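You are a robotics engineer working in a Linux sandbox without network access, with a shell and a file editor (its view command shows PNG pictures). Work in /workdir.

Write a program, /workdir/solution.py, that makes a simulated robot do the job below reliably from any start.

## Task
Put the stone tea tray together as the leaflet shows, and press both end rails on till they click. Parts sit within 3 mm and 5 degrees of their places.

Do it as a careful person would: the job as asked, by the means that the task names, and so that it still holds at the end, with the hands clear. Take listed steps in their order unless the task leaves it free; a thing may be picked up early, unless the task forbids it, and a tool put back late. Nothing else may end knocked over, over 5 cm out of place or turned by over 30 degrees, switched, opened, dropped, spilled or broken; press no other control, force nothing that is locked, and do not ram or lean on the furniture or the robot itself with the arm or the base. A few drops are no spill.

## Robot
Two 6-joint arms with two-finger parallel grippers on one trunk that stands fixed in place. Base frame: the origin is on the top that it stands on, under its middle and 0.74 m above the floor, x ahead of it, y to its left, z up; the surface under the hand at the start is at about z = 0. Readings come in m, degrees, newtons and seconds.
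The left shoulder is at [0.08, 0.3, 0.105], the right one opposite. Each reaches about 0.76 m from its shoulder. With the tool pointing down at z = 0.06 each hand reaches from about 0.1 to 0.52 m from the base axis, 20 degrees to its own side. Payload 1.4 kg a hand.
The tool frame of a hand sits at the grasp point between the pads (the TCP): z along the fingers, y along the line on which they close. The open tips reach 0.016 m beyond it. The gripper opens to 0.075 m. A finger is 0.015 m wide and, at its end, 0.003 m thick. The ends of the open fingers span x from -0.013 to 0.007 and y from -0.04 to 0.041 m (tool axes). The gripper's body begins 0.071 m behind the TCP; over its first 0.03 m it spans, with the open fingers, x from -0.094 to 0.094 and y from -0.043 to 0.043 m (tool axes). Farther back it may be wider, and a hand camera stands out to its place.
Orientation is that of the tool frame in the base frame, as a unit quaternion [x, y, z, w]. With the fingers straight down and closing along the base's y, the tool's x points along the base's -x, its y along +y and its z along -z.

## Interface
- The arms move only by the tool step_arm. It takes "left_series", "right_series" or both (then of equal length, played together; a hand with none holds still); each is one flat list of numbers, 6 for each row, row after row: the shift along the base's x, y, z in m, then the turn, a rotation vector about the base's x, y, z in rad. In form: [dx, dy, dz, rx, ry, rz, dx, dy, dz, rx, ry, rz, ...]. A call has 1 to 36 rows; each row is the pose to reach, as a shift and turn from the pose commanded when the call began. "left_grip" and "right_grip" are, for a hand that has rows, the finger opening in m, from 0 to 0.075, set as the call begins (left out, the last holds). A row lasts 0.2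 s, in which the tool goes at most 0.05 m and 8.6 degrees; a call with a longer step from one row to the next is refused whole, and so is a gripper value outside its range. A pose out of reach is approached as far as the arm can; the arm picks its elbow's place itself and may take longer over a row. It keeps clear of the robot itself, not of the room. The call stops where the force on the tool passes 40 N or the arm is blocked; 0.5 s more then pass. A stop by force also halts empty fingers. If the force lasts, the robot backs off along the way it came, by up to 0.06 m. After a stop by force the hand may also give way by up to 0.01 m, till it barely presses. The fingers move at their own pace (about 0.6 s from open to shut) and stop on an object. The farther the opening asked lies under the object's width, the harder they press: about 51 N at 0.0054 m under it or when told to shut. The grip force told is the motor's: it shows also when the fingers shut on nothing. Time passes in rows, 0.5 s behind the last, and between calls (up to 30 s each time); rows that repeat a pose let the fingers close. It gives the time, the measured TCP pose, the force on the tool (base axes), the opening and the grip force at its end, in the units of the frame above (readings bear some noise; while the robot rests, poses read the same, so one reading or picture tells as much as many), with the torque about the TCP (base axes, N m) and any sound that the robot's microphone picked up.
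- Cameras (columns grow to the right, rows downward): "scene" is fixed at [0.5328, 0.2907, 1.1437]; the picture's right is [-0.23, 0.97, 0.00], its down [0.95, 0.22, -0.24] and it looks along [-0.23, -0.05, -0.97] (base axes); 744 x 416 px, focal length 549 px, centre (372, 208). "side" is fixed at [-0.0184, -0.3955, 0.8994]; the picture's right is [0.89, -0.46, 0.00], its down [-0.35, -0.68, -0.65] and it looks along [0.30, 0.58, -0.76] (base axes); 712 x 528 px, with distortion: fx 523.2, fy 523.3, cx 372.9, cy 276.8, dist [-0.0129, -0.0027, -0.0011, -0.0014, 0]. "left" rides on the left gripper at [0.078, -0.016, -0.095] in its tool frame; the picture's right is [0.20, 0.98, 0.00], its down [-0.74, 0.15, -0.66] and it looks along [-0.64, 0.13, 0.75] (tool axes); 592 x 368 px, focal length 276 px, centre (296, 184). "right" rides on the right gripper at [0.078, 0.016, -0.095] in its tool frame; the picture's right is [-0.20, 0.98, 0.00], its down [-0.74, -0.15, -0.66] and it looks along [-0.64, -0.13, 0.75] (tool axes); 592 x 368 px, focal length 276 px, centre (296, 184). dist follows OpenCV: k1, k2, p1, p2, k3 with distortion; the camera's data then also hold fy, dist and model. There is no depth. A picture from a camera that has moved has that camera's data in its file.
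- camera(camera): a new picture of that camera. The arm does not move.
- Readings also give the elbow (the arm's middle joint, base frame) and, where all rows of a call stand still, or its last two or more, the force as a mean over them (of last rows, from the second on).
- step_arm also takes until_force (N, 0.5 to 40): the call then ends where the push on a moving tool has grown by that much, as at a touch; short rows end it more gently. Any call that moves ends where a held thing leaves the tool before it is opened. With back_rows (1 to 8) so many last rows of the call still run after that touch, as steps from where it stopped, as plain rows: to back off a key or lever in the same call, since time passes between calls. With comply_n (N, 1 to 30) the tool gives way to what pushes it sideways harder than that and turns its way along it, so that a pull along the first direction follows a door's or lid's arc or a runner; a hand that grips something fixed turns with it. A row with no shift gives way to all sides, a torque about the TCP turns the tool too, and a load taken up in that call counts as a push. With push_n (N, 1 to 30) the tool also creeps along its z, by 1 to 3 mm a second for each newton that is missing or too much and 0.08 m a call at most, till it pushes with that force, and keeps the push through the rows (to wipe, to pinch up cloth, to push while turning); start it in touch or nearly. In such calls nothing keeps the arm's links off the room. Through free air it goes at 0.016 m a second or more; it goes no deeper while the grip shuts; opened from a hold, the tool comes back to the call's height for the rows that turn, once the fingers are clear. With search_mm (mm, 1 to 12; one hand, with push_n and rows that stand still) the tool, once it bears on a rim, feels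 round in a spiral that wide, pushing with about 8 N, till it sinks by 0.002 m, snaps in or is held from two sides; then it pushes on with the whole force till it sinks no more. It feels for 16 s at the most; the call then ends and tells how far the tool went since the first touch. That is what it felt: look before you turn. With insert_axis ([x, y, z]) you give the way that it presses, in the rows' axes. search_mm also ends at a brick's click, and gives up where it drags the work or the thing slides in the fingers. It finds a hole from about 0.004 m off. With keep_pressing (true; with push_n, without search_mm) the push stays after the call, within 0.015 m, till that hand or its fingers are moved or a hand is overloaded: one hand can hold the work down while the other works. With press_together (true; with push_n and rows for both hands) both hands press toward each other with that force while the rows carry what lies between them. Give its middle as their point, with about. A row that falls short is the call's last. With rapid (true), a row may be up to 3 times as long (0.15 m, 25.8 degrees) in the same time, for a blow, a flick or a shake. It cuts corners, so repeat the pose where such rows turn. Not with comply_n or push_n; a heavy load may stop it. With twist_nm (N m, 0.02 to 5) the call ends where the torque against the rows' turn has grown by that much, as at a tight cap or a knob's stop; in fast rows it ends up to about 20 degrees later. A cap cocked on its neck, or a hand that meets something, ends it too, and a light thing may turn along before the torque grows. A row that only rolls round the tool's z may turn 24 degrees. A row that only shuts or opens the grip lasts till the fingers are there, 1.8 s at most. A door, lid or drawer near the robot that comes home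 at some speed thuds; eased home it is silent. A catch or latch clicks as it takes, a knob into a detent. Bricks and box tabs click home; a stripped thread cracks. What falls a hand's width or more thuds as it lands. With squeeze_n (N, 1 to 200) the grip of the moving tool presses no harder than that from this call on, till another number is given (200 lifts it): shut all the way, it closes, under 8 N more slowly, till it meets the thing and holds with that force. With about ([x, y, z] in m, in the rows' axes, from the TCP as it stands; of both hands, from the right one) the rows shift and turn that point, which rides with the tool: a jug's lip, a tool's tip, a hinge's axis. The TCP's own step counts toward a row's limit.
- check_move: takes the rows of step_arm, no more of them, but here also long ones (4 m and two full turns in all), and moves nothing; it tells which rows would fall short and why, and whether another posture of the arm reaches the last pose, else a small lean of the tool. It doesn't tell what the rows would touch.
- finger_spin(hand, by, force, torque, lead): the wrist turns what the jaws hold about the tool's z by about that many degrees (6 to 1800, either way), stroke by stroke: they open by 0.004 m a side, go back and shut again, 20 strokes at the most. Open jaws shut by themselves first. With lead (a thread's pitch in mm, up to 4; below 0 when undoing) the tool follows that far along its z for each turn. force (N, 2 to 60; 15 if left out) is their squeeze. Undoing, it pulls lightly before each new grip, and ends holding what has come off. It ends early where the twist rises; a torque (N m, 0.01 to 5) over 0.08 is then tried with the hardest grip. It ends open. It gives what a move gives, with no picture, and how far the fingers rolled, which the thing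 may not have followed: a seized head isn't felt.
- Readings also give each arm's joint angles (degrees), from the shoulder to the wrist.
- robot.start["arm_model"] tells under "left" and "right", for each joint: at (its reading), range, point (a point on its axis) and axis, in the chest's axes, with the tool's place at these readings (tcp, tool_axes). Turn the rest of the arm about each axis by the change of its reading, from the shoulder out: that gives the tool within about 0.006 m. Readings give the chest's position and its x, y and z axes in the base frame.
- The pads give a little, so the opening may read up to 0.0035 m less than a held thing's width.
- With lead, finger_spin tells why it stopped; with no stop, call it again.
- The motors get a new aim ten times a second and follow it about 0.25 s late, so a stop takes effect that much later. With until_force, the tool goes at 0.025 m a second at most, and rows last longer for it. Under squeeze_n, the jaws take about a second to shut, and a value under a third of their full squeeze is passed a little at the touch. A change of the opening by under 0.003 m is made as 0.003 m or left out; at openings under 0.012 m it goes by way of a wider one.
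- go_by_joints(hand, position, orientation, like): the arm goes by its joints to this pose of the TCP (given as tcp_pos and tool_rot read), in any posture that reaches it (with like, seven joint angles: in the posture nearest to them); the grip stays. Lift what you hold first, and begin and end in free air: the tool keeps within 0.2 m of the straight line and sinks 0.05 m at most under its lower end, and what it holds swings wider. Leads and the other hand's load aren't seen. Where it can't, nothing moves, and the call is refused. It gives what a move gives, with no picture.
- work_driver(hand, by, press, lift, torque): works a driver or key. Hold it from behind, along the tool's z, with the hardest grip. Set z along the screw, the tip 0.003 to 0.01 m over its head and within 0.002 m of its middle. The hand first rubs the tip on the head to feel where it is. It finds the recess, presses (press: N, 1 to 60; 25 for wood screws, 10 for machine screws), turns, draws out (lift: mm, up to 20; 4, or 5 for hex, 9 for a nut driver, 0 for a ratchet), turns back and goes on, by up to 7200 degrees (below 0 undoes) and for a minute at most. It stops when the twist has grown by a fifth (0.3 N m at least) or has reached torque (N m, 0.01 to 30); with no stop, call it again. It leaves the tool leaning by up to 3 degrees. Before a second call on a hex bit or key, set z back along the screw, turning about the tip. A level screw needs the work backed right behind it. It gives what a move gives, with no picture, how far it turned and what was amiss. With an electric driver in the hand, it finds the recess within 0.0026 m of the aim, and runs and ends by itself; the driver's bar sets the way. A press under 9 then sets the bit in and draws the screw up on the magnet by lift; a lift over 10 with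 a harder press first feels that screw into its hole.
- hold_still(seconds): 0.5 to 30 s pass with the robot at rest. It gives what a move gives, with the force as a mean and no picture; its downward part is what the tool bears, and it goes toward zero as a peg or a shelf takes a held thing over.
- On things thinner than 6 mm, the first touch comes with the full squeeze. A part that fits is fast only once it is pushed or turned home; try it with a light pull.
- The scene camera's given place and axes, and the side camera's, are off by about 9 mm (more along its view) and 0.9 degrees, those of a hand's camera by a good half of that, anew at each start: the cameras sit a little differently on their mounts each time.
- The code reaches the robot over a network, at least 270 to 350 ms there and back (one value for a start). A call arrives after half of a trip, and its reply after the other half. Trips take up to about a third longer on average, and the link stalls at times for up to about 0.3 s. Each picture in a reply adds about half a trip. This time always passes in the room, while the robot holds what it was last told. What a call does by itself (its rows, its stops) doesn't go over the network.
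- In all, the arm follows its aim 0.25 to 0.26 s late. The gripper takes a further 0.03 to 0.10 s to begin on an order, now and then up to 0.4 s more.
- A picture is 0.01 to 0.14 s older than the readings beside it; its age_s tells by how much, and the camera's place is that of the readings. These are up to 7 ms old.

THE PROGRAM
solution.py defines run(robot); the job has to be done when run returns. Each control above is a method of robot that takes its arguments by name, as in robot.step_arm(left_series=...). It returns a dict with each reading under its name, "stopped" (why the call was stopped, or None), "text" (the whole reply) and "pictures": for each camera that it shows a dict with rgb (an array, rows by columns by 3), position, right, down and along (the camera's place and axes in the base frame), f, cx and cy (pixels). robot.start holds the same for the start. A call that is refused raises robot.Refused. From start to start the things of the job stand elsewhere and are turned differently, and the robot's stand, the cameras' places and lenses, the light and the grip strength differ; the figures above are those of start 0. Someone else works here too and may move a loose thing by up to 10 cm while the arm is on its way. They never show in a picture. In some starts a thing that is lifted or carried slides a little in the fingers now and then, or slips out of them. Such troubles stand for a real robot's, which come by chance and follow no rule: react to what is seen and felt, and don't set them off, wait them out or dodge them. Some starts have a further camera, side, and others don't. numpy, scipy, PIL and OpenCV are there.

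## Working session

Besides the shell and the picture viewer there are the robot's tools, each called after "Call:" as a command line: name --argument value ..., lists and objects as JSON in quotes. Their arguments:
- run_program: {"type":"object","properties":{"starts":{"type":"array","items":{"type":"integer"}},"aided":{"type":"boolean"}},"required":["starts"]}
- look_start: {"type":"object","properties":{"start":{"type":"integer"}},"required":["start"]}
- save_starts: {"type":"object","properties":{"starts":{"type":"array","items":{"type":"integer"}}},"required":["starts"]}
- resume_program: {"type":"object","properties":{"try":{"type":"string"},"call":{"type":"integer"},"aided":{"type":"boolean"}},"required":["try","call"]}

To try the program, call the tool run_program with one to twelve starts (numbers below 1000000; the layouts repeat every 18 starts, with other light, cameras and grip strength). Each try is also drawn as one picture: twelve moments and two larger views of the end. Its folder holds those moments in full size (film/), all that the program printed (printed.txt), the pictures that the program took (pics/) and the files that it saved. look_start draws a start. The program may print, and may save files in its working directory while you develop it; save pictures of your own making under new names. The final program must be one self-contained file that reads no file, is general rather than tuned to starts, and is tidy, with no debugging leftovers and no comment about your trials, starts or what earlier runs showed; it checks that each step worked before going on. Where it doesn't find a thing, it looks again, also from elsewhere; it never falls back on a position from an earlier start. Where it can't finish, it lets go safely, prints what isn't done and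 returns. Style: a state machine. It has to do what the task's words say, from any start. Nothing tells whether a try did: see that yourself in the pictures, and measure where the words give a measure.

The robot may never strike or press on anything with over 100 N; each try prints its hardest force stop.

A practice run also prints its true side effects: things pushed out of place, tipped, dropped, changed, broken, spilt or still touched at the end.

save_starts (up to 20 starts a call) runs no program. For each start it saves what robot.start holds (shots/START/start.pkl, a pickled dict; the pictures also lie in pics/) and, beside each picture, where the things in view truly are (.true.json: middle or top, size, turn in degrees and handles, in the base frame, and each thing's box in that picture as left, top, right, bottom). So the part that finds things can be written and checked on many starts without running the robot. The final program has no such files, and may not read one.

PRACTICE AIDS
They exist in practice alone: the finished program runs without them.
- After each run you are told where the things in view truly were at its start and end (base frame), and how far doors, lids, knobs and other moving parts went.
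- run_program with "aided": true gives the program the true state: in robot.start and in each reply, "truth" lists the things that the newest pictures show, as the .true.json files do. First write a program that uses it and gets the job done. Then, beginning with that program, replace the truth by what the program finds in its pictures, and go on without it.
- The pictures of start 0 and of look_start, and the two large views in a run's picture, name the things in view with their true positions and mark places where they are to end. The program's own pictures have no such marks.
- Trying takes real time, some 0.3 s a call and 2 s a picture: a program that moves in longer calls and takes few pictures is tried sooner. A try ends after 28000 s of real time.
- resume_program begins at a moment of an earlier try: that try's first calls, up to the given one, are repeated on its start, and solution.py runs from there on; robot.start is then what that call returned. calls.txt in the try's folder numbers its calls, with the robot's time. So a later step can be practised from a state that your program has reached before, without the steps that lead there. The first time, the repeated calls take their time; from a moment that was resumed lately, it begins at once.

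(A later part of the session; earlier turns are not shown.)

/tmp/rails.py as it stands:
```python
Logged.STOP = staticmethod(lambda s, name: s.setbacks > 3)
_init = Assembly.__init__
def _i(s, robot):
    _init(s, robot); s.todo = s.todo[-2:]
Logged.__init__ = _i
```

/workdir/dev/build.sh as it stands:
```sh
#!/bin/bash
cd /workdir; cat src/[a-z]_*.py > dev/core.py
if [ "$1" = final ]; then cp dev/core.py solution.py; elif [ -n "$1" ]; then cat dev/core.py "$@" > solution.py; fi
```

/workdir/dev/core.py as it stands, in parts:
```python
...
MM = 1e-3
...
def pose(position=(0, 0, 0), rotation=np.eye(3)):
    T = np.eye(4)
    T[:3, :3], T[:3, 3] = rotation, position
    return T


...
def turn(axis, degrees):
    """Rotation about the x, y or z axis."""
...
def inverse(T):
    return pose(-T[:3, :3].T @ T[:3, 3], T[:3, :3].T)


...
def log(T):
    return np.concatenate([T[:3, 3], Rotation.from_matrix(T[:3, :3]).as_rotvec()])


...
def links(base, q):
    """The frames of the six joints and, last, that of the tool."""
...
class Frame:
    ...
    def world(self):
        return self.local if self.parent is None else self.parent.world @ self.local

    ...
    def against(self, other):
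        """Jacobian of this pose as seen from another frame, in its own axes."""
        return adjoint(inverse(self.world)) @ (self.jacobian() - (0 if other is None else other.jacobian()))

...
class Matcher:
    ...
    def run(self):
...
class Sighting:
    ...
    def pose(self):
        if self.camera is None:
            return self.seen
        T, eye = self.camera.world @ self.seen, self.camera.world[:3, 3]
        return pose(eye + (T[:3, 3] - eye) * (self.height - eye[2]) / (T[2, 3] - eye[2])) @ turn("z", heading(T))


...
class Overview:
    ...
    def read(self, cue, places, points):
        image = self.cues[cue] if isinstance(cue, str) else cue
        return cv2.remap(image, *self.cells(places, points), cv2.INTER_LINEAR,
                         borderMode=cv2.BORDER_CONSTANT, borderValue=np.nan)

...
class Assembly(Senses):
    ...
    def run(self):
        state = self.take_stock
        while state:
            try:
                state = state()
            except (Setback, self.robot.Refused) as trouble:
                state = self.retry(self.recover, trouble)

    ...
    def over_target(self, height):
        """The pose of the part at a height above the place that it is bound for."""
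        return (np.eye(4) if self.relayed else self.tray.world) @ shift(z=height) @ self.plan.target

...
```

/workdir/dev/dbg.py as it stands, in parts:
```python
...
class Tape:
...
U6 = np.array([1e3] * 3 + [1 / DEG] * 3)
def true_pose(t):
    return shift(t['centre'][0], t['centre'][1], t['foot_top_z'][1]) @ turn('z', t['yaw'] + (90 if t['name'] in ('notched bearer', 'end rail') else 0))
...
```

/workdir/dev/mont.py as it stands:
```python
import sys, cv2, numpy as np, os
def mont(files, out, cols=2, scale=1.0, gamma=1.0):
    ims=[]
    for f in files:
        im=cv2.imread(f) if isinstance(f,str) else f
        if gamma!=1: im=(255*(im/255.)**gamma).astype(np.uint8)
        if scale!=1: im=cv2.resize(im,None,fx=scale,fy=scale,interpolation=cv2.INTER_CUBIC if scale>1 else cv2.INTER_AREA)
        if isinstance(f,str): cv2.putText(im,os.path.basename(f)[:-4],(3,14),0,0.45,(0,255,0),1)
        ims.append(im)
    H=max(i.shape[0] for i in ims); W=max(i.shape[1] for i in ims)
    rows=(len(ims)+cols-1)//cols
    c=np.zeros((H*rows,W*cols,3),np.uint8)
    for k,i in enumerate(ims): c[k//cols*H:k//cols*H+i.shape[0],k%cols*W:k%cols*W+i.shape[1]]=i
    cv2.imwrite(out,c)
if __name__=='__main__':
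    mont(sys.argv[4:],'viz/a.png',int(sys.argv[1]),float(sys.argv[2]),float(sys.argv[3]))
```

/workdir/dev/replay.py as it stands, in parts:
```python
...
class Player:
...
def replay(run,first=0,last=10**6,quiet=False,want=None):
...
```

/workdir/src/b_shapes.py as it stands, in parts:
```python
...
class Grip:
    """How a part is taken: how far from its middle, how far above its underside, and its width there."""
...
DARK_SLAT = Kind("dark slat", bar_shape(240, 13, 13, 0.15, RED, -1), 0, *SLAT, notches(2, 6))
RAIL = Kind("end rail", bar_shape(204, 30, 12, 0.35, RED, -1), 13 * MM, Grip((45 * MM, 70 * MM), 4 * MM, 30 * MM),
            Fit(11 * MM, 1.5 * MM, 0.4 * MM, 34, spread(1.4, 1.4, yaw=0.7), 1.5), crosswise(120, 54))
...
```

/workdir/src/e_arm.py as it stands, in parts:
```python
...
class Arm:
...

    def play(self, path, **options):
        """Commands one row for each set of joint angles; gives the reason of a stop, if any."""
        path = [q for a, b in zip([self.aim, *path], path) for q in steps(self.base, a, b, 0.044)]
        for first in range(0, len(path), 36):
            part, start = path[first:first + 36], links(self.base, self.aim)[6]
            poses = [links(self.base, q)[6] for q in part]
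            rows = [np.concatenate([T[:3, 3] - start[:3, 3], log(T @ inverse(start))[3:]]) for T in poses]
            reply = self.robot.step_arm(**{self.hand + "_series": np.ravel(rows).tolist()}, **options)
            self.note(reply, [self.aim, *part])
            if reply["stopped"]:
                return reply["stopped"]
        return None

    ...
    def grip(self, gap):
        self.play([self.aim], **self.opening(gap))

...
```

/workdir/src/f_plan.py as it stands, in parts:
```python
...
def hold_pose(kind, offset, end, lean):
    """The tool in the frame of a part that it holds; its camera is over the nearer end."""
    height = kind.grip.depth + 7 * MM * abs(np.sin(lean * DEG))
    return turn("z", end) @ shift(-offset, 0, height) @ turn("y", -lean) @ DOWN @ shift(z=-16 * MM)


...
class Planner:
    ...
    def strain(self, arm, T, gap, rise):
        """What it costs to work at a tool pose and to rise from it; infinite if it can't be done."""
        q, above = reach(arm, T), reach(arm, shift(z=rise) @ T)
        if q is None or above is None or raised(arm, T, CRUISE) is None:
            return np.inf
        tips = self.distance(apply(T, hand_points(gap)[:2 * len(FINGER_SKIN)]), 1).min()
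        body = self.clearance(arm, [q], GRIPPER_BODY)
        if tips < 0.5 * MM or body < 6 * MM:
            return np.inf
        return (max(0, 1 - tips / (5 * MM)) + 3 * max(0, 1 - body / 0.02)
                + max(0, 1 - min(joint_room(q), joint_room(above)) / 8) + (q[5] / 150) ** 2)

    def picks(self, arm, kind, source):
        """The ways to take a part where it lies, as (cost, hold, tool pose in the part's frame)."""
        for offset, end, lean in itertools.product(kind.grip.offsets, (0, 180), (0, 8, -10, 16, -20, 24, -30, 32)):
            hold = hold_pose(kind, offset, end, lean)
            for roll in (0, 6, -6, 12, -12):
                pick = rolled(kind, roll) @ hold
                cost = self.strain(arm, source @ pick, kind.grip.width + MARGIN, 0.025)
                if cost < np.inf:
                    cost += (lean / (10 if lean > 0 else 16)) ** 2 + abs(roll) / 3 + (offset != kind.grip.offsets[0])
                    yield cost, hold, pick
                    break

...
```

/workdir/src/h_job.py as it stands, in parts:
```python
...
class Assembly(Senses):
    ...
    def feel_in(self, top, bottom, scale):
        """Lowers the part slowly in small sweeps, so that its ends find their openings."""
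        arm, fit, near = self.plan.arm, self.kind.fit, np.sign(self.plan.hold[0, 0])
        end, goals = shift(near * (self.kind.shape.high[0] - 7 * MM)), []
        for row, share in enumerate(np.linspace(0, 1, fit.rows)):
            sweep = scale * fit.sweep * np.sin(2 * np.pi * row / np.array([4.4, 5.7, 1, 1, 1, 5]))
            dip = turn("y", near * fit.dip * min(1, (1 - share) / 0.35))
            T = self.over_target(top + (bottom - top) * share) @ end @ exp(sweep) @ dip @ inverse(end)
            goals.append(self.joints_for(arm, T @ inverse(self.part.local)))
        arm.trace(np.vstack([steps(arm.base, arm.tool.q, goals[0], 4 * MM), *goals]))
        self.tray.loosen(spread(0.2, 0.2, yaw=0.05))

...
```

```bash
cd /workdir && python3 - <<'EOF'
import re
def sub(f,a,b,c=1):
    s=open(f).read(); assert a in s,(f,a); open(f,'w').write(s.replace(a,b,c))
sub('src/e_arm.py','''    def play(self, path, **options):''','''    def series(self, path):
        """The rows that lead through a path, counted from the commanded pose."""
        start, poses = links(self.base, self.aim)[6], [links(self.base, q)[6] for q in path]
        rows = [np.concatenate([T[:3, 3] - start[:3, 3], log(T @ inverse(start))[3:]]) for T in poses]
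        return {self.hand + "_series": np.ravel(rows).tolist()}

    def clears_itself(self, q):
        """Asks the robot whether the arm has room for a pose near its shoulder, and a little more."""
        if np.linalg.norm((links(self.base, q)[6] - self.base)[:2, 3]) > 0.21:
            return True
        path = np.linspace(self.aim, q + (0, -1, 1, 0, 0, 0), 9)[1:]
        return "body" not in self.robot.check_move(**self.series(path))["text"]

    def play(self, path, **options):''')
sub('src/e_arm.py','''            part, start = path[first:first + 36], links(self.base, self.aim)[6]
            poses = [links(self.base, q)[6] for q in part]
            rows = [np.concatenate([T[:3, 3] - start[:3, 3], log(T @ inverse(start))[3:]]) for T in poses]
            reply = self.robot.step_arm(**{self.hand + "_series": np.ravel(rows).tolist()}, **options)
''','''            part = path[first:first + 36]
            reply = self.robot.step_arm(**self.series(part), **options)
''')
sub('src/f_plan.py','''        if tips < 0.5 * MM or body < 6 * MM:''','''        if tips < 0.5 * MM or body < 6 * MM or not arm.clears_itself(q):''')
sub('src/f_plan.py','''(offset != kind.grip.offsets[0])''','''kind.grip.offsets.index(offset)''')
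sub('src/f_plan.py','''    """The tool in the frame of a part that it holds; its camera is over the nearer end."""''','''    """The tool in the frame of a part that it holds, offset towards the end that its camera is over."""''')
sub('src/b_shapes.py','Grip((45 * MM, 70 * MM), 4 * MM, 30 * MM)','Grip((45 * MM, 70 * MM, -45 * MM, -70 * MM), 4 * MM, 30 * MM)')
sub('src/h_job.py','np.sign(self.plan.hold[0, 0])','np.sign(self.plan.hold[0, 3])')
EOF
cat dev/t7.py; cat dev/truth.py
```

```text
from t1 import *
from truth import things
class R: pass
KN={k.name:k for k in (PAN,PALE_SLAT,DARK_SLAT,RAIL,BLOCK,TRAY)}; KN.update({'notched bearer':BEARER,'stone tea tray':TRAY})
def tpose(t):
    k=KN[t['name']]; return shift(*t['centre'][:2],k.rest)@turn('z',t['yaw']+(90 if k in(BEARER,RAIL) else 0))
if __name__=='__main__':
  for s in map(int,sys.argv[1:]):
    r=R(); r.start=pickle.load(open(f'shots/{s}/start.pkl','rb')); F=Filter(); arms=[Arm(r,F,h) for h in SIDE]; T=things(s)
    loose=[(KN[t['name']],tpose(t)) for t in T if t['name'] in KN]; tray=[p for k,p in loose if k is TRAY][0]
    lf=([t for t in T if 'leaflet' in t['name']]+[dict(centre=[.67,-.2],yaw=-90)])[0]; L=shift(*lf['centre'][:2])@turn('z',lf['yaw']+90)
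    if L[0,0]<0: L=L@turn('z',180)
    L=L@shift(-.0965)@turn('y',36); main=min(arms,key=lambda a:np.linalg.norm(a.base[:2,3]-tray[:2,3])); txt=''; placed=[]; t0=time.time()
    for k in LEAFLET_STEPS:
        txt+=' '+k.name[:4]+':'
        for seat in k.seats:
            c=[e for e in loose if e[0] is k]
            if not c: txt+=' none'; continue
            e=min(c,key=lambda e:np.linalg.norm(e[1][:2,3]-main.base[:2,3])); loose=[u for u in loose if u is not e]
            P=Planner([(L,LEAFLET_BOX)]+[(p,u.shape.boxes) for u,p in loose+placed]); S=tray@seat
            pl=P.transfer(main,k,P.picks(main,k,e[1]),S,k.grip.entry+.01)
            ln=lambda pl:np.arccos(-pl.hold[2,2])/DEG
            txt+=' %.1f'%pl.cost
            if pl.cost>EASY:
                pl=P.relay(arms,k,e[1],main,S); txt+='>%s%.1f'%(pl.arm and pl.arm.hand[0],pl.cost)
            placed.append((k,S))
    print(s,'%.0fs'%(time.time()-t0),txt)
import json,glob,numpy as np
def things(s):
    out=[]
    for f in sorted(glob.glob(f'/workdir/shots/{s}/pics/*.true.json')):
        for t in json.load(open(f))['things']:
            if not any(t['name']==u['name'] and np.allclose(t['centre'],u['centre'],atol=2e-3) for u in out): out.append(t)
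    return out
```

```bash
cd /workdir && dev/build.sh dev/dbg.py /tmp/rails.py && python3 -c "import solution" && sed -i 's/if name != .camera. and (odd/if name not in ("camera", "check_move") and (odd/' dev/dbg.py && dev/build.sh dev/dbg.py /tmp/rails.py
```

```text
(no output)
```

Call:
run_program --starts '[0,2,7,9,12,14,17]' --aided true

```text
start 0: the program ran to its end; ended at 331 s after 189 calls; force stops 0; side effects: none; picture: runs/018_start0/film.png
truly, at the start (base frame, m): stone tea tray middle [0.372, 0.24, 0.027], turned -85.0 degrees; drip pan middle [0.33, 0.49, 0.01], turned 0.0 degrees; notched bearer middle [0.257, 0.62, 0.01], turned -90.0 degrees; notched bearer middle [0.407, 0.662, 0.01], turned -95.0 degrees; pale slat middle [0.371, -0.013, 0.007], turned -3.0 degrees; dark slat middle [0.249, -0.105, 0.007], turned 0.0 degrees; pale slat middle [0.342, 0.047, 0.007], turned -6.0 degrees; pale slat middle [0.44, -0.252, 0.007], turned 16.0 degrees; pale slat middle [0.311, -0.068, 0.007], turned 1.0 degrees; dark slat middle [0.339, -0.146, 0.007], turned 2.0 degrees; pale slat middle [0.336, -0.18, 0.007], turned 0.0 degrees; end rail middle [0.155, 0.388, 0.015], turned -6.0 degrees; end rail middle [0.141, 0.084, 0.015], turned 14.0 degrees; tea tray leaflet middle [0.615, 0.241, 0.133], turned -94.0 degrees; rail block middle [0.155, 0.388, 0.007], turned -96.0 degrees; rail block middle [0.141, 0.084, 0.007], turned -76.0 degrees
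truly, at the end (base frame, m): stone tea tray middle [0.372, 0.24, 0.027], turned -85.0 degrees; drip pan middle [0.33, 0.49, 0.01], turned 0.0 degrees; notched bearer middle [0.257, 0.62, 0.01], turned -90.0 degrees; notched bearer middle [0.407, 0.662, 0.01], turned -95.0 degrees; pale slat middle [0.371, -0.013, 0.007], turned -3.0 degrees; dark slat middle [0.249, -0.105, 0.007], turned 0.0 degrees; pale slat middle [0.342, 0.047, 0.007], turned -6.0 degrees; pale slat middle [0.44, -0.252, 0.007], turned 16.0 degrees; pale slat middle [0.311, -0.068, 0.007], turned 1.0 degrees; dark slat middle [0.339, -0.146, 0.007], turned 2.0 degrees; pale slat middle [0.336, -0.18, 0.007], turned 0.0 degrees; end rail middle [0.361, 0.36, 0.055], turned -85.0 degrees; end rail middle [0.383, 0.121, 0.055], turned 95.0 degrees; rail block middle [0.155, 0.387, 0.007], turned -97.0 degrees
Setback: the end rail stays 10 mm above its seat.
Setback: the end rail stays 10 mm above its seat.
Setback: the end rail stays 10 mm above its seat.
The tea tray is put together.

start 2: the program ran to its end; ended at 224 s after 95 calls; force stops 0; side effects: none; picture: runs/018_start2/film.png
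truly, at the start (base frame, m): stone tea tray middle [0.389, 0.217, 0.027], turned -97.0 degrees; drip pan middle [0.336, 0.488, 0.01], turned 4.0 degrees; notched bearer middle [0.332, 0.621, 0.01], turned -95.0 degrees; notched bearer middle [0.44, 0.713, 0.01], turned -53.0 degrees; pale slat middle [0.315, -0.002, 0.007], turned -3.0 degrees; dark slat middle [0.346, -0.086, 0.007], turned -1.0 degrees; pale slat middle [0.311, 0.041, 0.007], turned -3.0 degrees; pale slat middle [0.265, -0.204, 0.007], turned -2.0 degrees; pale slat middle [0.336, -0.048, 0.007], turned 0.0 degrees; dark slat middle [0.303, -0.287, 0.007], turned 174.0 degrees; pale slat middle [0.4, -0.149, 0.007], turned -10.0 degrees; end rail middle [0.14, 0.384, 0.015], turned -2.0 degrees; end rail middle [0.15, 0.044, 0.015], turned -5.0 degrees; tea tray leaflet middle [0.643, 0.259, 0.133], turned -92.0 degrees; rail block middle [0.14, 0.384, 0.007], turned -92.0 degrees; yellow tea caddy middle [0.32, -0.62, 0.017], turned -90.0 degrees
truly, at the end (base frame, m): stone tea tray middle [0.389, 0.217, 0.027], turned -97.0 degrees; drip pan middle [0.336, 0.488, 0.01], turned 4.0 degrees; notched bearer middle [0.332, 0.621, 0.01], turned -95.0 degrees; notched bearer middle [0.44, 0.713, 0.01], turned -53.0 degrees; pale slat middle [0.315, -0.002, 0.007], turned -3.0 degrees; dark slat middle [0.346, -0.086, 0.007], turned -1.0 degrees; pale slat middle [0.311, 0.041, 0.007], turned -3.0 degrees; pale slat middle [0.265, -0.204, 0.007], turned -2.0 degrees; pale slat middle [0.336, -0.048, 0.007], turned 0.0 degrees; dark slat middle [0.303, -0.287, 0.007], turned 174.0 degrees; pale slat middle [0.4, -0.149, 0.007], turned -10.0 degrees; end rail middle [0.404, 0.336, 0.055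], turned -97.0 degrees; end rail middle [0.373, 0.098, 0.055], turned 83.0 degrees; rail block middle [0.14, 0.384, 0.007], turned -92.0 degrees
The tea tray is put together.

start 7: the program ran to its end; ended at 391 s after 183 calls; force stops 0; side effects: none; picture: runs/018_start7/film.png
truly, at the start (base frame, m): stone tea tray middle [0.367, 0.24, 0.027], turned -97.0 degrees; drip pan middle [0.319, 0.491, 0.01], turned 1.0 degrees; notched bearer middle [0.37, 0.616, 0.01], turned 92.0 degrees; notched bearer middle [0.41, 0.73, 0.01], turned 34.0 degrees; pale slat middle [0.332, -0.002, 0.007], turned 5.0 degrees; dark slat middle [0.459, -0.121, 0.007], turned -178.0 degrees; pale slat middle [0.272, 0.053, 0.007], turned 7.0 degrees; pale slat middle [0.38, -0.214, 0.007], turned 3.0 degrees; pale slat middle [0.345, -0.063, 0.007], turned -3.0 degrees; dark slat middle [0.37, -0.286, 0.007], turned 175.0 degrees; pale slat middle [0.318, -0.169, 0.007], turned -2.0 degrees; end rail middle [0.141, 0.375, 0.015], turned -3.0 degrees; end rail middle [0.117, 0.112, 0.015], turned 0.0 degrees; rail block middle [0.141, 0.375, 0.007], turned -93.0 degrees; yellow tea caddy middle [0.32, -0.62, 0.017], turned -90.0 degrees; green tea caddy middle [0.22, -0.62, 0.017], turned -90.0 degrees
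truly, at the end (base frame, m): stone tea tray middle [0.367, 0.24, 0.027], turned -97.0 degrees; drip pan middle [0.319, 0.491, 0.01], turned 1.0 degrees; notched bearer middle [0.37, 0.616, 0.01], turned 92.0 degrees; notched bearer middle [0.41, 0.73, 0.01], turned 34.0 degrees; pale slat middle [0.332, -0.002, 0.007], turned 5.0 degrees; dark slat middle [0.459, -0.121, 0.007], turned -178.0 degrees; pale slat middle [0.272, 0.053, 0.007], turned 7.0 degrees; pale slat middle [0.38, -0.214, 0.007], turned 3.0 degrees; pale slat middle [0.345, -0.063, 0.007], turned -3.0 degrees; dark slat middle [0.37, -0.286, 0.007], turned 175.0 degrees; pale slat middle [0.318, -0.169, 0.007], turned -2.0 degrees; end rail middle [0.351, 0.123, 0.066], turned 83.0 degrees; end rail middle [0.381, 0.359, 0.055], turned 83.0 degrees; rail block middle [0.117, 0.112, 0.007], turned -90.0 degrees; tea tray leaflet middle [0.604, 0.299, 0.133], turned -92.0 degrees; rail block middle [0.141, 0.375, 0.007], turned -93.0 degrees
Setback: the end rail stays 10 mm above its seat.
Setback: the end rail stays 10 mm above its seat.
Setback: the end rail stays 10 mm above its seat.
Setback: the left arm was stopped: stopped in row 6 (left hand): the held thing left the tool; the commanded pose is now the measured one.
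Setback: the rail did not click.
Setback: the rail did not click.
Setback: the rail did not click.

start 9: the program ran to its end; ended at 274 s after 164 calls; force stops 0; side effects: none; picture: runs/018_start9/film.png
truly, at the start (base frame, m): stone tea tray middle [0.341, 0.223, 0.027], turned -108.0 degrees; drip pan middle [0.33, 0.49, 0.01], turned 0.0 degrees; notched bearer middle [0.295, 0.651, 0.01], turned -77.0 degrees; notched bearer middle [0.347, 0.736, 0.01], turned -73.0 degrees; pale slat middle [0.345, 0.007, 0.007], turned 0.0 degrees; dark slat middle [0.309, -0.091, 0.007], turned 2.0 degrees; pale slat middle [0.32, 0.04, 0.007], turned 0.0 degrees; pale slat middle [0.316, -0.28, 0.007], turned -9.0 degrees; pale slat middle [0.345, -0.04, 0.007], turned -7.0 degrees; dark slat middle [0.359, -0.139, 0.007], turned -4.0 degrees; pale slat middle [0.344, -0.204, 0.007], turned 10.0 degrees; end rail middle [0.154, 0.341, 0.015], turned -5.0 degrees; end rail middle [0.143, 0.072, 0.015], turned 5.0 degrees; tea tray leaflet middle [0.63, 0.231, 0.133], turned -97.0 degrees; rail block middle [0.154, 0.341, 0.007], turned -95.0 degrees; rail block middle [0.143, 0.072, 0.007], turned -85.0 degrees
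truly, at the end (base frame, m): stone tea tray middle [0.341, 0.223, 0.027], turned -108.0 degrees; drip pan middle [0.33, 0.49, 0.01], turned 0.0 degrees; notched bearer middle [0.295, 0.651, 0.01], turned -77.0 degrees; notched bearer middle [0.347, 0.736, 0.01], turned -73.0 degrees; pale slat middle [0.345, 0.007, 0.007], turned 0.0 degrees; dark slat middle [0.309, -0.091, 0.007], turned 2.0 degrees; pale slat middle [0.32, 0.04, 0.007], turned 0.0 degrees; pale slat middle [0.316, -0.28, 0.007], turned -9.0 degrees; pale slat middle [0.345, -0.04, 0.007], turned -7.0 degrees; dark slat middle [0.359, -0.139, 0.007], turned -4.0 degrees; pale slat middle [0.344, -0.204, 0.007], turned 10.0 degrees; end rail middle [0.377, 0.338, 0.055], turned -108.0 degrees; end rail middle [0.304, 0.109, 0.055], turned 72.0 degrees
Setback: the end rail stays 10 mm above its seat.
Setback: the end rail stays 10 mm above its seat.
The tea tray is put together.

start 12: the program ran to its end; ended at 265 s after 214 calls; force stops 0; side effects: none; picture: runs/018_start12/film.png
truly, at the start (base frame, m): stone tea tray middle [0.432, 0.169, 0.027], turned -84.0 degrees; drip pan middle [0.411, 0.433, 0.01], turned 0.0 degrees; notched bearer middle [0.502, 0.568, 0.01], turned 87.0 degrees; notched bearer middle [0.47, 0.66, 0.01], turned -51.0 degrees; pale slat middle [0.418, -0.054, 0.007], turned 6.0 degrees; dark slat middle [0.445, -0.131, 0.007], turned 1.0 degrees; pale slat middle [0.385, -0.003, 0.007], turned 2.0 degrees; pale slat middle [0.248, -0.251, 0.007], turned 3.0 degrees; pale slat middle [0.386, -0.098, 0.007], turned 0.0 degrees; dark slat middle [0.287, -0.173, 0.007], turned 4.0 degrees; pale slat middle [0.256, -0.348, 0.007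], turned 17.0 degrees; end rail middle [0.245, 0.279, 0.015], turned -1.0 degrees; end rail middle [0.158, 0.261, 0.012], turned 3.0 degrees; rail block middle [0.245, 0.279, 0.007], turned -91.0 degrees; tea tray leaflet middle [0.696, 0.262, 0.133], turned -90.0 degrees; rail block middle [0.215, 0.045, 0.007], turned -90.0 degrees
truly, at the end (base frame, m): stone tea tray middle [0.432, 0.169, 0.027], turned -84.0 degrees; drip pan middle [0.411, 0.433, 0.01], turned 0.0 degrees; notched bearer middle [0.502, 0.568, 0.01], turned 87.0 degrees; notched bearer middle [0.47, 0.66, 0.01], turned -51.0 degrees; pale slat middle [0.418, -0.054, 0.007], turned 6.0 degrees; dark slat middle [0.445, -0.131, 0.007], turned 1.0 degrees; pale slat middle [0.385, -0.003, 0.007], turned 2.0 degrees; pale slat middle [0.248, -0.251, 0.007], turned 3.0 degrees; pale slat middle [0.386, -0.098, 0.007], turned 0.0 degrees; dark slat middle [0.287, -0.173, 0.007], turned 4.0 degrees; pale slat middle [0.256, -0.348, 0.007], turned 17.0 degrees; end rail middle [0.445, 0.05, 0.055], turned 96.0 degrees; end rail middle [0.419, 0.288, 0.055], turned 96.0 degrees
The tea tray is put together.

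start 14: the program ran to its end; ended at 255 s after 154 calls; force stops 0; side effects: none; picture: runs/018_start14/film.png
truly, at the start (base frame, m): stone tea tray middle [0.363, 0.148, 0.027], turned 177.0 degrees; drip pan middle [0.369, 0.374, 0.01], turned 2.0 degrees; notched bearer middle [0.369, 0.507, 0.01], turned 85.0 degrees; notched bearer middle [0.308, 0.614, 0.01], turned -45.0 degrees; pale slat middle [0.357, -0.11, 0.007], turned 1.0 degrees; dark slat middle [0.394, -0.195, 0.007], turned 5.0 degrees; pale slat middle [0.377, -0.021, 0.007], turned -3.0 degrees; pale slat middle [0.399, -0.384, 0.007], turned 173.0 degrees; pale slat middle [0.336, -0.148, 0.007], turned 0.0 degrees; dark slat middle [0.406, -0.24, 0.007], turned 0.0 degrees; pale slat middle [0.359, -0.285, 0.007], turned -3.0 degrees; end rail middle [0.163, 0.284, 0.015], turned -13.0 degrees; end rail middle [0.131, -0.033, 0.015], turned 15.0 degrees; rail block middle [0.163, 0.284, 0.007], turned -103.0 degrees; tea tray leaflet middle [0.643, 0.105, 0.133], turned -94.0 degrees; rail block middle [0.131, -0.033, 0.007], turned -75.0 degrees
truly, at the end (base frame, m): stone tea tray middle [0.363, 0.148, 0.027], turned 177.0 degrees; drip pan middle [0.369, 0.374, 0.01], turned 2.0 degrees; notched bearer middle [0.369, 0.507, 0.01], turned 85.0 degrees; notched bearer middle [0.308, 0.614, 0.01], turned -45.0 degrees; pale slat middle [0.357, -0.11, 0.007], turned 1.0 degrees; dark slat middle [0.394, -0.195, 0.007], turned 5.0 degrees; pale slat middle [0.377, -0.021, 0.007], turned -3.0 degrees; pale slat middle [0.399, -0.384, 0.007], turned 173.0 degrees; pale slat middle [0.336, -0.148, 0.007], turned 0.0 degrees; dark slat middle [0.406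, -0.24, 0.007], turned 0.0 degrees; pale slat middle [0.359, -0.285, 0.007], turned -3.0 degrees; end rail middle [0.243, 0.153, 0.055], turned 178.0 degrees; end rail middle [0.482, 0.142, 0.055], turned -3.0 degrees
The tea tray is put together.

start 17: the program ran to its end; ended at 254 s after 160 calls; force stops 0; side effects: dt rail1 is still touched; picture: runs/018_start17/film.png
truly, at the start (base frame, m): stone tea tray middle [0.365, 0.226, 0.027], turned 68.0 degrees; drip pan middle [0.37, 0.494, 0.01], turned 0.0 degrees; notched bearer middle [0.323, 0.61, 0.01], turned -96.0 degrees; notched bearer middle [0.38, 0.728, 0.01], turned -146.0 degrees; pale slat middle [0.263, -0.021, 0.007], turned -5.0 degrees; dark slat middle [0.319, -0.095, 0.007], turned -5.0 degrees; pale slat middle [0.328, 0.023, 0.007], turned 0.0 degrees; pale slat middle [0.244, -0.246, 0.007], turned -6.0 degrees; pale slat middle [0.244, -0.324, 0.007], turned -14.0 degrees; dark slat middle [0.332, -0.143, 0.007], turned 2.0 degrees; pale slat middle [0.417, -0.203, 0.007], turned 0.0 degrees; end rail middle [0.164, 0.368, 0.015], turned -10.0 degrees; end rail middle [0.158, 0.127, 0.015], turned -4.0 degrees; tea tray leaflet middle [0.633, 0.251, 0.133], turned -88.0 degrees; rail block middle [0.164, 0.368, 0.007], turned -100.0 degrees; rail block middle [0.158, 0.127, 0.007], turned -94.0 degrees
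truly, at the end (base frame, m): stone tea tray middle [0.365, 0.226, 0.027], turned 68.0 degrees; drip pan middle [0.37, 0.494, 0.01], turned 0.0 degrees; notched bearer middle [0.323, 0.61, 0.01], turned -96.0 degrees; notched bearer middle [0.38, 0.728, 0.01], turned -146.0 degrees; pale slat middle [0.263, -0.021, 0.007], turned -5.0 degrees; dark slat middle [0.319, -0.095, 0.007], turned -5.0 degrees; pale slat middle [0.328, 0.023, 0.007], turned 0.0 degrees; pale slat middle [0.244, -0.246, 0.007], turned -6.0 degrees; pale slat middle [0.244, -0.324, 0.007], turned -14.0 degrees; dark slat middle [0.332, -0.143, 0.007], turned 2.0 degrees; pale slat middle [0.417, -0.203, 0.007], turned 0.0 degrees; end rail middle [0.192, 0.553, 0.012], turned 0.0 degrees; end rail middle [0.407, 0.336, 0.085], turned 68.0 degrees; rail block middle [0.164, 0.368, 0.007], turned -100.0 degrees; tea tray leaflet middle [0.633, 0.251, 0.133], turned -88.0 degrees; rail block middle [0.158, 0.127, 0.007], turned -94.0 degrees
Setback: the end rail stays 10 mm above its seat.
Setback: the end rail stays 10 mm above its seat.
Setback: the end rail stays 10 mm above its seat.
Setback: the end rail stays 11 mm above its seat.
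```

```bash
cd /workdir; for s in 0 2 7 9 12 14 17; do echo "== $s"; grep -E "plan|height|SETBACK|heard" runs/018_start$s/log.txt | uniq | cut -c1-130; done
```

```text
== 0
54 83    plan end rail left cost 3.0  lean 0 off 70 roll 0 at [153. 388.]
68 132    height 10.1 force [0.4, 1.0, 3.7]
70 136 SETBACK the end rail stays 10 mm above its seat
76 151    height 10.1 force [-0.7, -0.9, 4.8]
78 154 SETBACK the end rail stays 10 mm above its seat
84 170    height 9.8 force [-1.1, -0.5, 4.4]
86 173 SETBACK the end rail stays 10 mm above its seat
107 190    height 1.5 force [-0.3, 0.3, 3.7]
130 195    plan end rail left cost 0.1  lean 0 off 45 roll 0 at [140. 524.]
144 236    height 2.7 force [0.8, 0.2, -0.4]
145 238    height -0.2 force [0.3, -0.3, 3.4]
152 254    ! step_arm None heard: snap
163 259    plan end rail left cost 0.1  lean 0 off 45 roll 0 at [139.  80.]
177 298    height 2.2 force [-1.3, 0.5, -1.4]
178 300    height 1.1 force [2.1, -1.0, 1.7]
185 316    ! step_arm None heard: snap
== 2
41 74    plan end rail left cost 5.1  lean 0 off 70 roll 0 at [135. 385.]
55 121    height 4.4 force [-2.1, 0.3, 0.3]
56 123    height -0.1 force [2.6, 0.3, 3.3]
63 145    ! step_arm None heard: snap
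67 149    plan end rail left cost 0.1  lean 0 off 45 roll 0 at [144.  41.]
83 191    height 2.2 force [0.8, 0.2, 0.0]
84 193    height 1.6 force [0.8, -0.3, 1.9]
91 208    ! step_arm None heard: snap
== 7
36 75    plan end rail left cost 5.3  lean 0 off 70 roll 0 at [140. 377.]
51 120    height 10.1 force [3.5, -0.1, 5.4]
53 124 SETBACK the end rail stays 10 mm above its seat
59 138    height 10.1 force [1.3, -0.7, 4.9]
61 142 SETBACK the end rail stays 10 mm above its seat
67 157    height 9.7 force [-0.5, -0.5, 3.6]
69 160 SETBACK the end rail stays 10 mm above its seat
78 171    height 0.0 force [-0.9, 0.7, 1.6]
88 176    plan end rail left cost 2.0  lean 0 off 45 roll 0 at [116. 114.]
102 218    height 1.1 force [-1.0, -0.5, -0.9]
103 220    height 0.7 force [-0.5, 0.7, 2.2]
110 237    ! step_arm None heard: snap
118 241    plan end rail left cost 0.0  lean 0 off 45 roll 0 at [140. 551.]
127 262 SETBACK the left arm was stopped: stopped in row 6 (left hand): the held thing left the tool; the commanded pose is now th
141 271    plan end rail left cost 0.1  lean 0 off 45 roll 0 at [ 94. 561.]
155 314    height 4.7 force [1.3, -0.2, 2.6]
156 316    height 4.1 force [0.7, -0.8, 5.1]
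159 328    height 3.9 force [2.0, -0.9, 6.5]
169 350 SETBACK the rail did not click
176 368 SETBACK the rail did not click
183 390 SETBACK the rail did not click
== 9
82 76    plan end rail left cost 3.5  lean 0 off 45 roll 0 at [162. 343.]
97 138    height 10.1 force [2.7, 0.2, 6.5]
99 141 SETBACK the end rail stays 10 mm above its seat
105 156    height 10.0 force [-2.6, -0.4, 0.8]
107 160 SETBACK the end rail stays 10 mm above its seat
113 174    height 1.0 force [2.0, -0.5, 0.9]
114 176    height 0.0 force [1.0, -0.2, 2.2]
121 192    ! step_arm None heard: snap
136 197    plan end rail left cost 0.0  lean 0 off 45 roll 0 at [150.  75.]
152 241    height 2.8 force [-0.8, 0.4, -0.1]
153 243    height 2.1 force [0.0, 0.3, 3.9]
160 258    ! step_arm None heard: snap
== 12
102 79    plan end rail left cost 4.7  lean 8 off 43 roll 0 at [163. 258.]
116 145    height 2.0 force [0.2, -0.2, -0.2]
117 147    height 0.9 force [-0.3, -0.4, 1.0]
124 164    ! step_arm None heard: snap
185 168    plan end rail left cost 1.7  lean 8 off 47 roll 0 at [249. 280.]
201 228    height 3.2 force [1.0, -0.4, -0.8]
202 230    height 2.5 force [0.4, -0.6, 4.5]
210 248    ! step_arm None heard: snap
== 14
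94 78    plan end rail left cost 5.7  lean 0 off 70 roll 6 at [151. 281.]
109 151    height 3.0 force [0.3, -0.5, 0.4]
110 153    height 2.4 force [0.4, -0.7, 3.7]
117 170    ! step_arm None heard: snap
127 175    plan end rail left cost 0.3  lean 0 off 45 roll 0 at [118. -35.]
141 217    height 1.8 force [0.2, -1.2, 1.6]
142 219    height 0.9 force [2.3, -1.1, 4.0]
150 238    ! step_arm None heard: snap
== 17
60 75    plan end rail left cost 4.0  lean 0 off 70 roll 0 at [162. 365.]
77 134    height 10.3 force [1.8, 0.7, 5.3]
79 138 SETBACK the end rail stays 10 mm above its seat
85 153    height 10.0 force [0.0, 0.0, 2.4]
87 157 SETBACK the end rail stays 10 mm above its seat
93 172    height 9.8 force [1.4, -1.5, 4.0]
95 176 SETBACK the end rail stays 10 mm above its seat
98 186    height 2.1 force [-0.4, 0.9, 4.0]
143 192    plan end rail left cost 0.1  lean 0 off 45 roll 0 at [153. 123.]
158 251    height 11.4 force [0.3, -0.9, 6.5]
160 254 SETBACK the end rail stays 11 mm above its seat
```

```bash
cd /workdir && dev/show 018_start17 100 170 170; cat dev/replay.py dev/zoom.py
```

```text
101 192       glide [-0. -0. 30.] miss [ 0.  -0.4 -0.4] dq [-0.1 -1.4 -5.   6.3 -0.   0.1] err [-0.03  0.12 -0.13  0.24  0.01  0.04]
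101 192 CHOOSE
143 192    plan end rail left cost 0.1  lean 0 off 45 roll 0 at [153. 123.]
143 192 APPROACH
146 219     end rail OK q0.87/0.8/74 q0.87/0.8/74 [ 1.2  0.5 -0.2 -0.7  0.  -0.2] true-est [ 3.5 -5.4  1.1  0.6]
148 225     end rail OK q0.89/0.7/92 [-0.6 -0.9  1.7 -0.9 -0.2 -0. ] true-est [ 3.9 -4.4 -0.5  0.6]
149 228       glide [  1.2  -0.4 -17.9] miss [0.2 0.2 0.1] dq [-0.3  1.1  3.5 -5.1  0.6  0.7] err [-0.14  0.13 -0.09  0.12  0.04 -0.03]
150 228     end rail OK q0.90/0.7/81 [-0.2 -0.4  0.2 -0.5 -0.   0. ] true-est [ 3.9 -4.1 -0.6  0.6]
150 228 GRASP
152 232       glide [-0.  0. 25.] miss [-0.2 -0.3  0.2] dq [ 0.1 -1.8 -4.6  6.4 -0.  -0.1] err [ 0.06 -0.27  0.11 -0.03 -0.03 -0.08]
152 232 ALIGN
154 238     end rail OK q0.93/0.9/41 [ 0.1  0.  -0.4  0.1 -0.1 -0.1] true-est [-2.  -5.4  1.9  0.7] TILT 2
154 238     stone tray OK q0.93/1.0/91 [ 0.1  0.7  0.2 -0.   0.   0. ] true-est [ 5.4 -2.   1.1  0.1]
155 241       glide [  0.9   0.8 -13.1] miss [-1.8 -0.1 -0.1] dq [ 0.2  0.4  2.4 -2.9  0.   0.4] err [-0.02 -0.04  0.13  0.28  0.07  0.02]
156 241     end rail OK q0.92/0.9/41 [ 0. -0.  0.  0. -0.  0.] true-est [-1.8 -5.2  1.4  0.1] TILT 2
156 241     stone tray OK q0.91/1.0/91 [-0.4 -0.  -0.2 -0.  -0.  -0.1] true-est [ 5.5 -2.   1.1  0.2]
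156 241 INSERT
158 251    height 11.4 force [0.3, -0.9, 6.5]
158 251    height 11.4 force [0.3, -0.9, 6.5]
160 254       glide [-0. -0. 20.] miss [-1.2 -0.8 -1.4] dq [ 0.  -0.4 -4.1  4.5 -0.  -0. ] err [-0.12 -0.    0.33 -0.04 -0.01 -0.  ]
160 254 SETBACK the end rail stays 11 mm above its seat
160 254 ALIGN
"""replay.py RUN [first last]: replays a tape through the present code; draws the matches of calls first..last"""
import sys,os; sys.path.insert(0,'/workdir/dev')
src=open(f'/workdir/runs/{sys.argv[1]}/solution.py').read() if __name__=='__main__' and not os.environ.get('NEW') else open('/workdir/dev/core.py').read()+open('/workdir/dev/dbg.py').read()
exec(compile(src,'core','exec'))
from mont import mont
def tape(run):
    f=open(f'/workdir/runs/{run}/tape.pkl','rb')
    while True:
        try: o=pickle.load(f)
        except EOFError: return
        for p in o.get('pictures',{}).values(): p['rgb']=cv2.imdecode(p['rgb'],1)
        yield o
class End(Exception): pass
class Player:
    class Refused(Exception): pass
    def __init__(s,run,last): s.g=tape(run); s.start=next(s.g); s.n=0; s.last=last
    def __getattr__(s,name):
        def call(**k):
            o=next(s.g,None); s.n+=1
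            if o is None or s.n>s.last: raise End()
            if o['call'][0]!=name or o['call'][1].get('camera')!=k.get('camera'): print('DIVERGED',s.n,name,o['call'][0]); raise End()
            if 'refused' in o: raise s.Refused(o['refused'])
            return o
        return call
def draw(view,ms,scale=1,gamma=.65):
    im=(255*(view.image[...,::-1].clip(0,255)/255.)**gamma).astype('u1'); im[view.hidden>0,0]=110
    im=cv2.resize(im,None,fx=scale,fy=scale,interpolation=cv2.INTER_CUBIC)
    for m in ms:
        if not hasattr(m,'detail'): continue
        ch,px,n,found,miss,ag,J=m.detail
        for p,a in zip(px+n*(found-miss)[:,None],ag): cv2.circle(im,tuple(((p+.5)*scale-.5).round().astype(int).tolist()),1,(0,255,0) if a>.3 else (0,0,255),-1)
    return im
def replay(run,first=0,last=10**6,quiet=False,want=None):
    shots={}
    class Shown(Logged):
        def shown(s,view,ms):
            if s.robot.n>=first and (want is None or s.robot.n in want): shots.setdefault(s.robot.n,[view,[]])[1].append(max(ms,key=lambda e:merit(e[1]))[0])
    t=Tape(Player(run,last),False); say=t.say; t.say=lambda *a: (t.n>=first and not quiet) and say(*a); A=Shown(t)
    try: A.run()
    except End: pass
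    return A,shots
if __name__=='__main__':
    want=[int(x) for x in sys.argv[2].split(',')] if ',' in sys.argv[2] else None
    a,b=(min(want),max(want)) if want else map(int,sys.argv[2:4])
    A,shots=replay(sys.argv[1],a,b,bool(want),want); ims=[]
    for n,(v,ms) in list(shots.items())[:9]:
        im=draw(v,ms,1 if len(shots)>2 else 1.5); cv2.putText(im,str(n),(3,14),0,.5,(0,255,255),1); ims.append(im)
    if ims: mont(ims,'/workdir/viz/a.png',3 if len(ims)>4 else 2)
"""zoom.py RUN n1,n2 x0 y0 x1 y1 [scale]: prior (cyan) and fitted (red) model edges of the part"""
import sys; sys.argv0=list(sys.argv); sys.path.insert(0,'/workdir/dev')
import os
RUN=sys.argv[1]; want=[int(x) for x in sys.argv[2].split(',')]; x0,y0,x1,y1=map(int,sys.argv[3:7]); sc=int(sys.argv[7]) if len(sys.argv)>7 else 4
src=open('/workdir/dev/replay.py').read().split("if __name__=='__main__':\n    want")[0]
exec(src)
A,shots=replay(RUN,min(want),max(want),True,want); ims=[]
for n,(v,ms) in shots.items():
    im=(255*(v.image[y0:y1,x0:x1,::-1].clip(0,255)/255.)**.65).astype('u1'); im=cv2.resize(im,None,fx=sc,fy=sc,interpolation=cv2.INTER_CUBIC)
    m=ms[0]
    def dots(px,c):
        for p in px: cv2.circle(im,tuple((((p-(x0,y0))+.5)*sc-.5).round().astype(int).tolist()),2,c,-1)
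    dots(v.project(apply(m.predicted,m.shape.points[m.visible(m.predicted)])),(255,255,0))
    if hasattr(m,'detail'):
        ch,px,nn,found,miss,ag,J=m.detail; dots(px+nn*(found-miss)[:,None],(0,0,255))
    cv2.putText(im,str(n),(3,14),0,.5,(0,255,255),1); ims.append(im)
mont(ims,'/workdir/viz/a.png',len(ims) if len(ims)<4 else 3)
```

```bash
cd /workdir && cat > dev/ins.py <<'EOF'
"""ins.py RUN...: true against estimated offset of the part at each INSERT"""
import sys; RUNS=sys.argv[1:]; sys.path.insert(0,'/workdir/dev'); import subprocess
if len(RUNS)>1:
    for r in RUNS: print(r); sys.stdout.flush(); subprocess.run([sys.executable,__file__,r])
    sys.exit()
exec(open('/workdir/dev/replay.py').read().split("if __name__=='__main__':\n    want")[0])
rec=[]
class S(Logged):
    def insert(s):
        T=s.over_target(0); tr=[t for t in s.robot.truth if s.kind.name in t['name']]; tray=[t for t in s.robot.truth if 'stone' in t['name']]
        t=min(tr,key=lambda t:np.linalg.norm(t['centre']-s.part.world[:3,3]))
        e=log(inverse(T)@s.part.world)*U6; n=s.robot.n
        c=np.array(t['centre'])-np.array(tray[0]['centre']); c=turn('z',-tray[0]['yaw'])[:3,:3]@c
        tt=true_pose(tray[0]); 
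        if tt[:3,0]@s.tray.world[:3,0]<0: c[:2]*=-1
        d=s.plan.target[:3,:3].T@(c-s.plan.target[:3,3])*1e3
        sd=np.sqrt(np.diag((lambda J:J@s.filter.cov@J.T)(s.part.against(s.tray))))*U6
        r=super().insert()
        print(n,s.kind.name,'hold x %.0f cam %+.0f'%(s.plan.hold[0,3]*1e3,s.plan.hold[0,0]),'est',e[[0,1,4,5]].round(1),'true-est',(d[:2]-e[:2]).round(1),'tilt',t['tilt'],'sd',sd.round(1),r.__name__,flush=True)
        return r
t=Tape(Player(RUNS[0],10**6),False); t.say=lambda *a:None
try: S(t).run()
except End: pass
EOF
(python3 dev/ins.py 018_start0 018_start2 018_start7 018_start9 > /tmp/a.txt 2>&1 &  python3 dev/ins.py 018_start12 018_start14 018_start17 >/tmp/b.txt 2>&1; wait); grep -v Setback /tmp/a.txt /tmp/b.txt -h
```

```text
018_start0
66 end rail hold x 70 cam -1 est [ 0.7  0.5 -0.2  0.3] true-est [ 0.8 -0.2] tilt 1 sd [0.9 0.3 0.7 0.5 0.5 0.3] align
74 end rail hold x 70 cam -1 est [-0.   0.6 -0.1 -0. ] true-est [ 0.5 -0.2] tilt 1 sd [0.9 0.3 0.7 0.5 0.5 0.3] align
82 end rail hold x 70 cam -1 est [ 0.8  0.1 -0.1 -0.2] true-est [0.7 0.2] tilt 1 sd [0.8 0.3 0.7 0.5 0.5 0.2] put_down
142 end rail hold x -45 cam -1 est [-0.5  0.5  0.2  0. ] true-est [-2.  -0.8] tilt 2 sd [0.4 0.2 0.9 0.5 0.5 0.2] inspect
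175 end rail hold x 45 cam +1 est [ 1.4 -1.6 -0.2 -0.2] true-est [-0.1 -0.1] tilt 0 sd [0.3 0.2 0.7 0.5 0.4 0.2] inspect
The tea tray is put together.
018_start2
53 end rail hold x 70 cam -1 est [ 1.5 -0.1 -0.5 -0.1] true-est [ 1.  -0.7] tilt 1 sd [0.9 0.3 0.8 0.5 0.5 0.3] inspect
81 end rail hold x 45 cam +1 est [ 1.  -0.5 -0.4 -0. ] true-est [ 1.5 -0.3] tilt 1 sd [0.3 0.2 0.7 0.5 0.4 0.2] inspect
The tea tray is put together.
018_start7
49 end rail hold x 70 cam -1 est [-0.  -0.1 -0.4  0.2] true-est [0.4 0. ] tilt 1 sd [0.9 0.3 0.9 0.5 0.5 0.3] align
57 end rail hold x 70 cam -1 est [ 2.3  0.4 -0.5  0. ] true-est [ 0.  -0.2] tilt 1 sd [0.9 0.3 0.8 0.5 0.5 0.2] align
65 end rail hold x 70 cam -1 est [ 0.9  0.6 -0.5  0.1] true-est [0.3 0.5] tilt 1 sd [0.9 0.3 0.7 0.5 0.5 0.2] put_down
100 end rail hold x -45 cam +1 est [ 1.3  1.3 -0.4  0.1] true-est [ 0.1 -0. ] tilt 0 sd [1.  0.3 0.8 0.5 0.5 0.2] inspect
153 end rail hold x -45 cam -1 est [-1.1  0.2  0.4 -0.2] true-est [0.6 0.9] tilt 179 sd [0.3 0.2 0.8 0.5 0.4 0.2] inspect
018_start9
95 end rail hold x 45 cam -1 est [ 0.3 -0.8 -0.  -0.1] true-est [-1.  -0.6] tilt 1 sd [1.  0.3 0.8 0.5 0.5 0.2] align
103 end rail hold x 45 cam -1 est [ 0.8 -0.7  0.  -0.1] true-est [-0.5 -0.4] tilt 1 sd [0.9 0.3 0.7 0.5 0.5 0.2] align
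111 end rail hold x 45 cam -1 est [ 1.   0.1 -0.3 -0.1] true-est [-1.  -0.3] tilt 1 sd [0.9 0.3 0.7 0.5 0.4 0.2] inspect
150 end rail hold x 45 cam +1 est [ 0.3  0.3 -0.2 -0.1] true-est [-0.3 -0.4] tilt 2 sd [0.4 0.2 0.7 0.5 0.4 0.2] inspect
The tea tray is put together.
018_start12
114 end rail hold x -43 cam +1 est [ 1.3  0.6 -0.3  0. ] true-est [-0.8 -0.3] tilt 0 sd [1.  0.3 0.7 0.5 0.5 0.2] inspect
199 end rail hold x 47 cam +1 est [ 0.5 -0.  -0.3 -0.1] true-est [-0.1 -1.4] tilt 1 sd [0.4 0.3 0.6 0.5 0.3 0.2] inspect
The tea tray is put together.
018_start14
107 end rail hold x 70 cam -1 est [-0.3 -0.1  0.   0.1] true-est [ 1.7 -1. ] tilt 6 sd [0.8 0.3 0.9 0.5 0.5 0.2] inspect
139 end rail hold x 45 cam +1 est [-0.   1.4 -0.2 -0.2] true-est [1.2 0.5] tilt 1 sd [0.3 0.2 0.7 0.5 0.4 0.2] inspect
The tea tray is put together.
018_start17
75 end rail hold x 70 cam -1 est [ 0.7  1.2 -0.2  0.1] true-est [ 1.3 -0.6] tilt 1 sd [0.9 0.3 0.8 0.5 0.5 0.3] align
83 end rail hold x 70 cam -1 est [ 1.5 -0.3 -0.5  0. ] true-est [ 0.9 -0.1] tilt 1 sd [0.9 0.3 0.8 0.5 0.5 0.2] align
91 end rail hold x 70 cam -1 est [ 2.1 -0.7 -0.4  0.1] true-est [0.2 0.3] tilt 1 sd [0.9 0.3 0.7 0.5 0.5 0.2] put_down
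156 end rail hold x 45 cam +1 est [ 2.   0.5 -0.4  0.1] true-est [-0.3  0.5] tilt 2 sd [0.3 0.2 0.8 0.5 0.5 0.2] align
```

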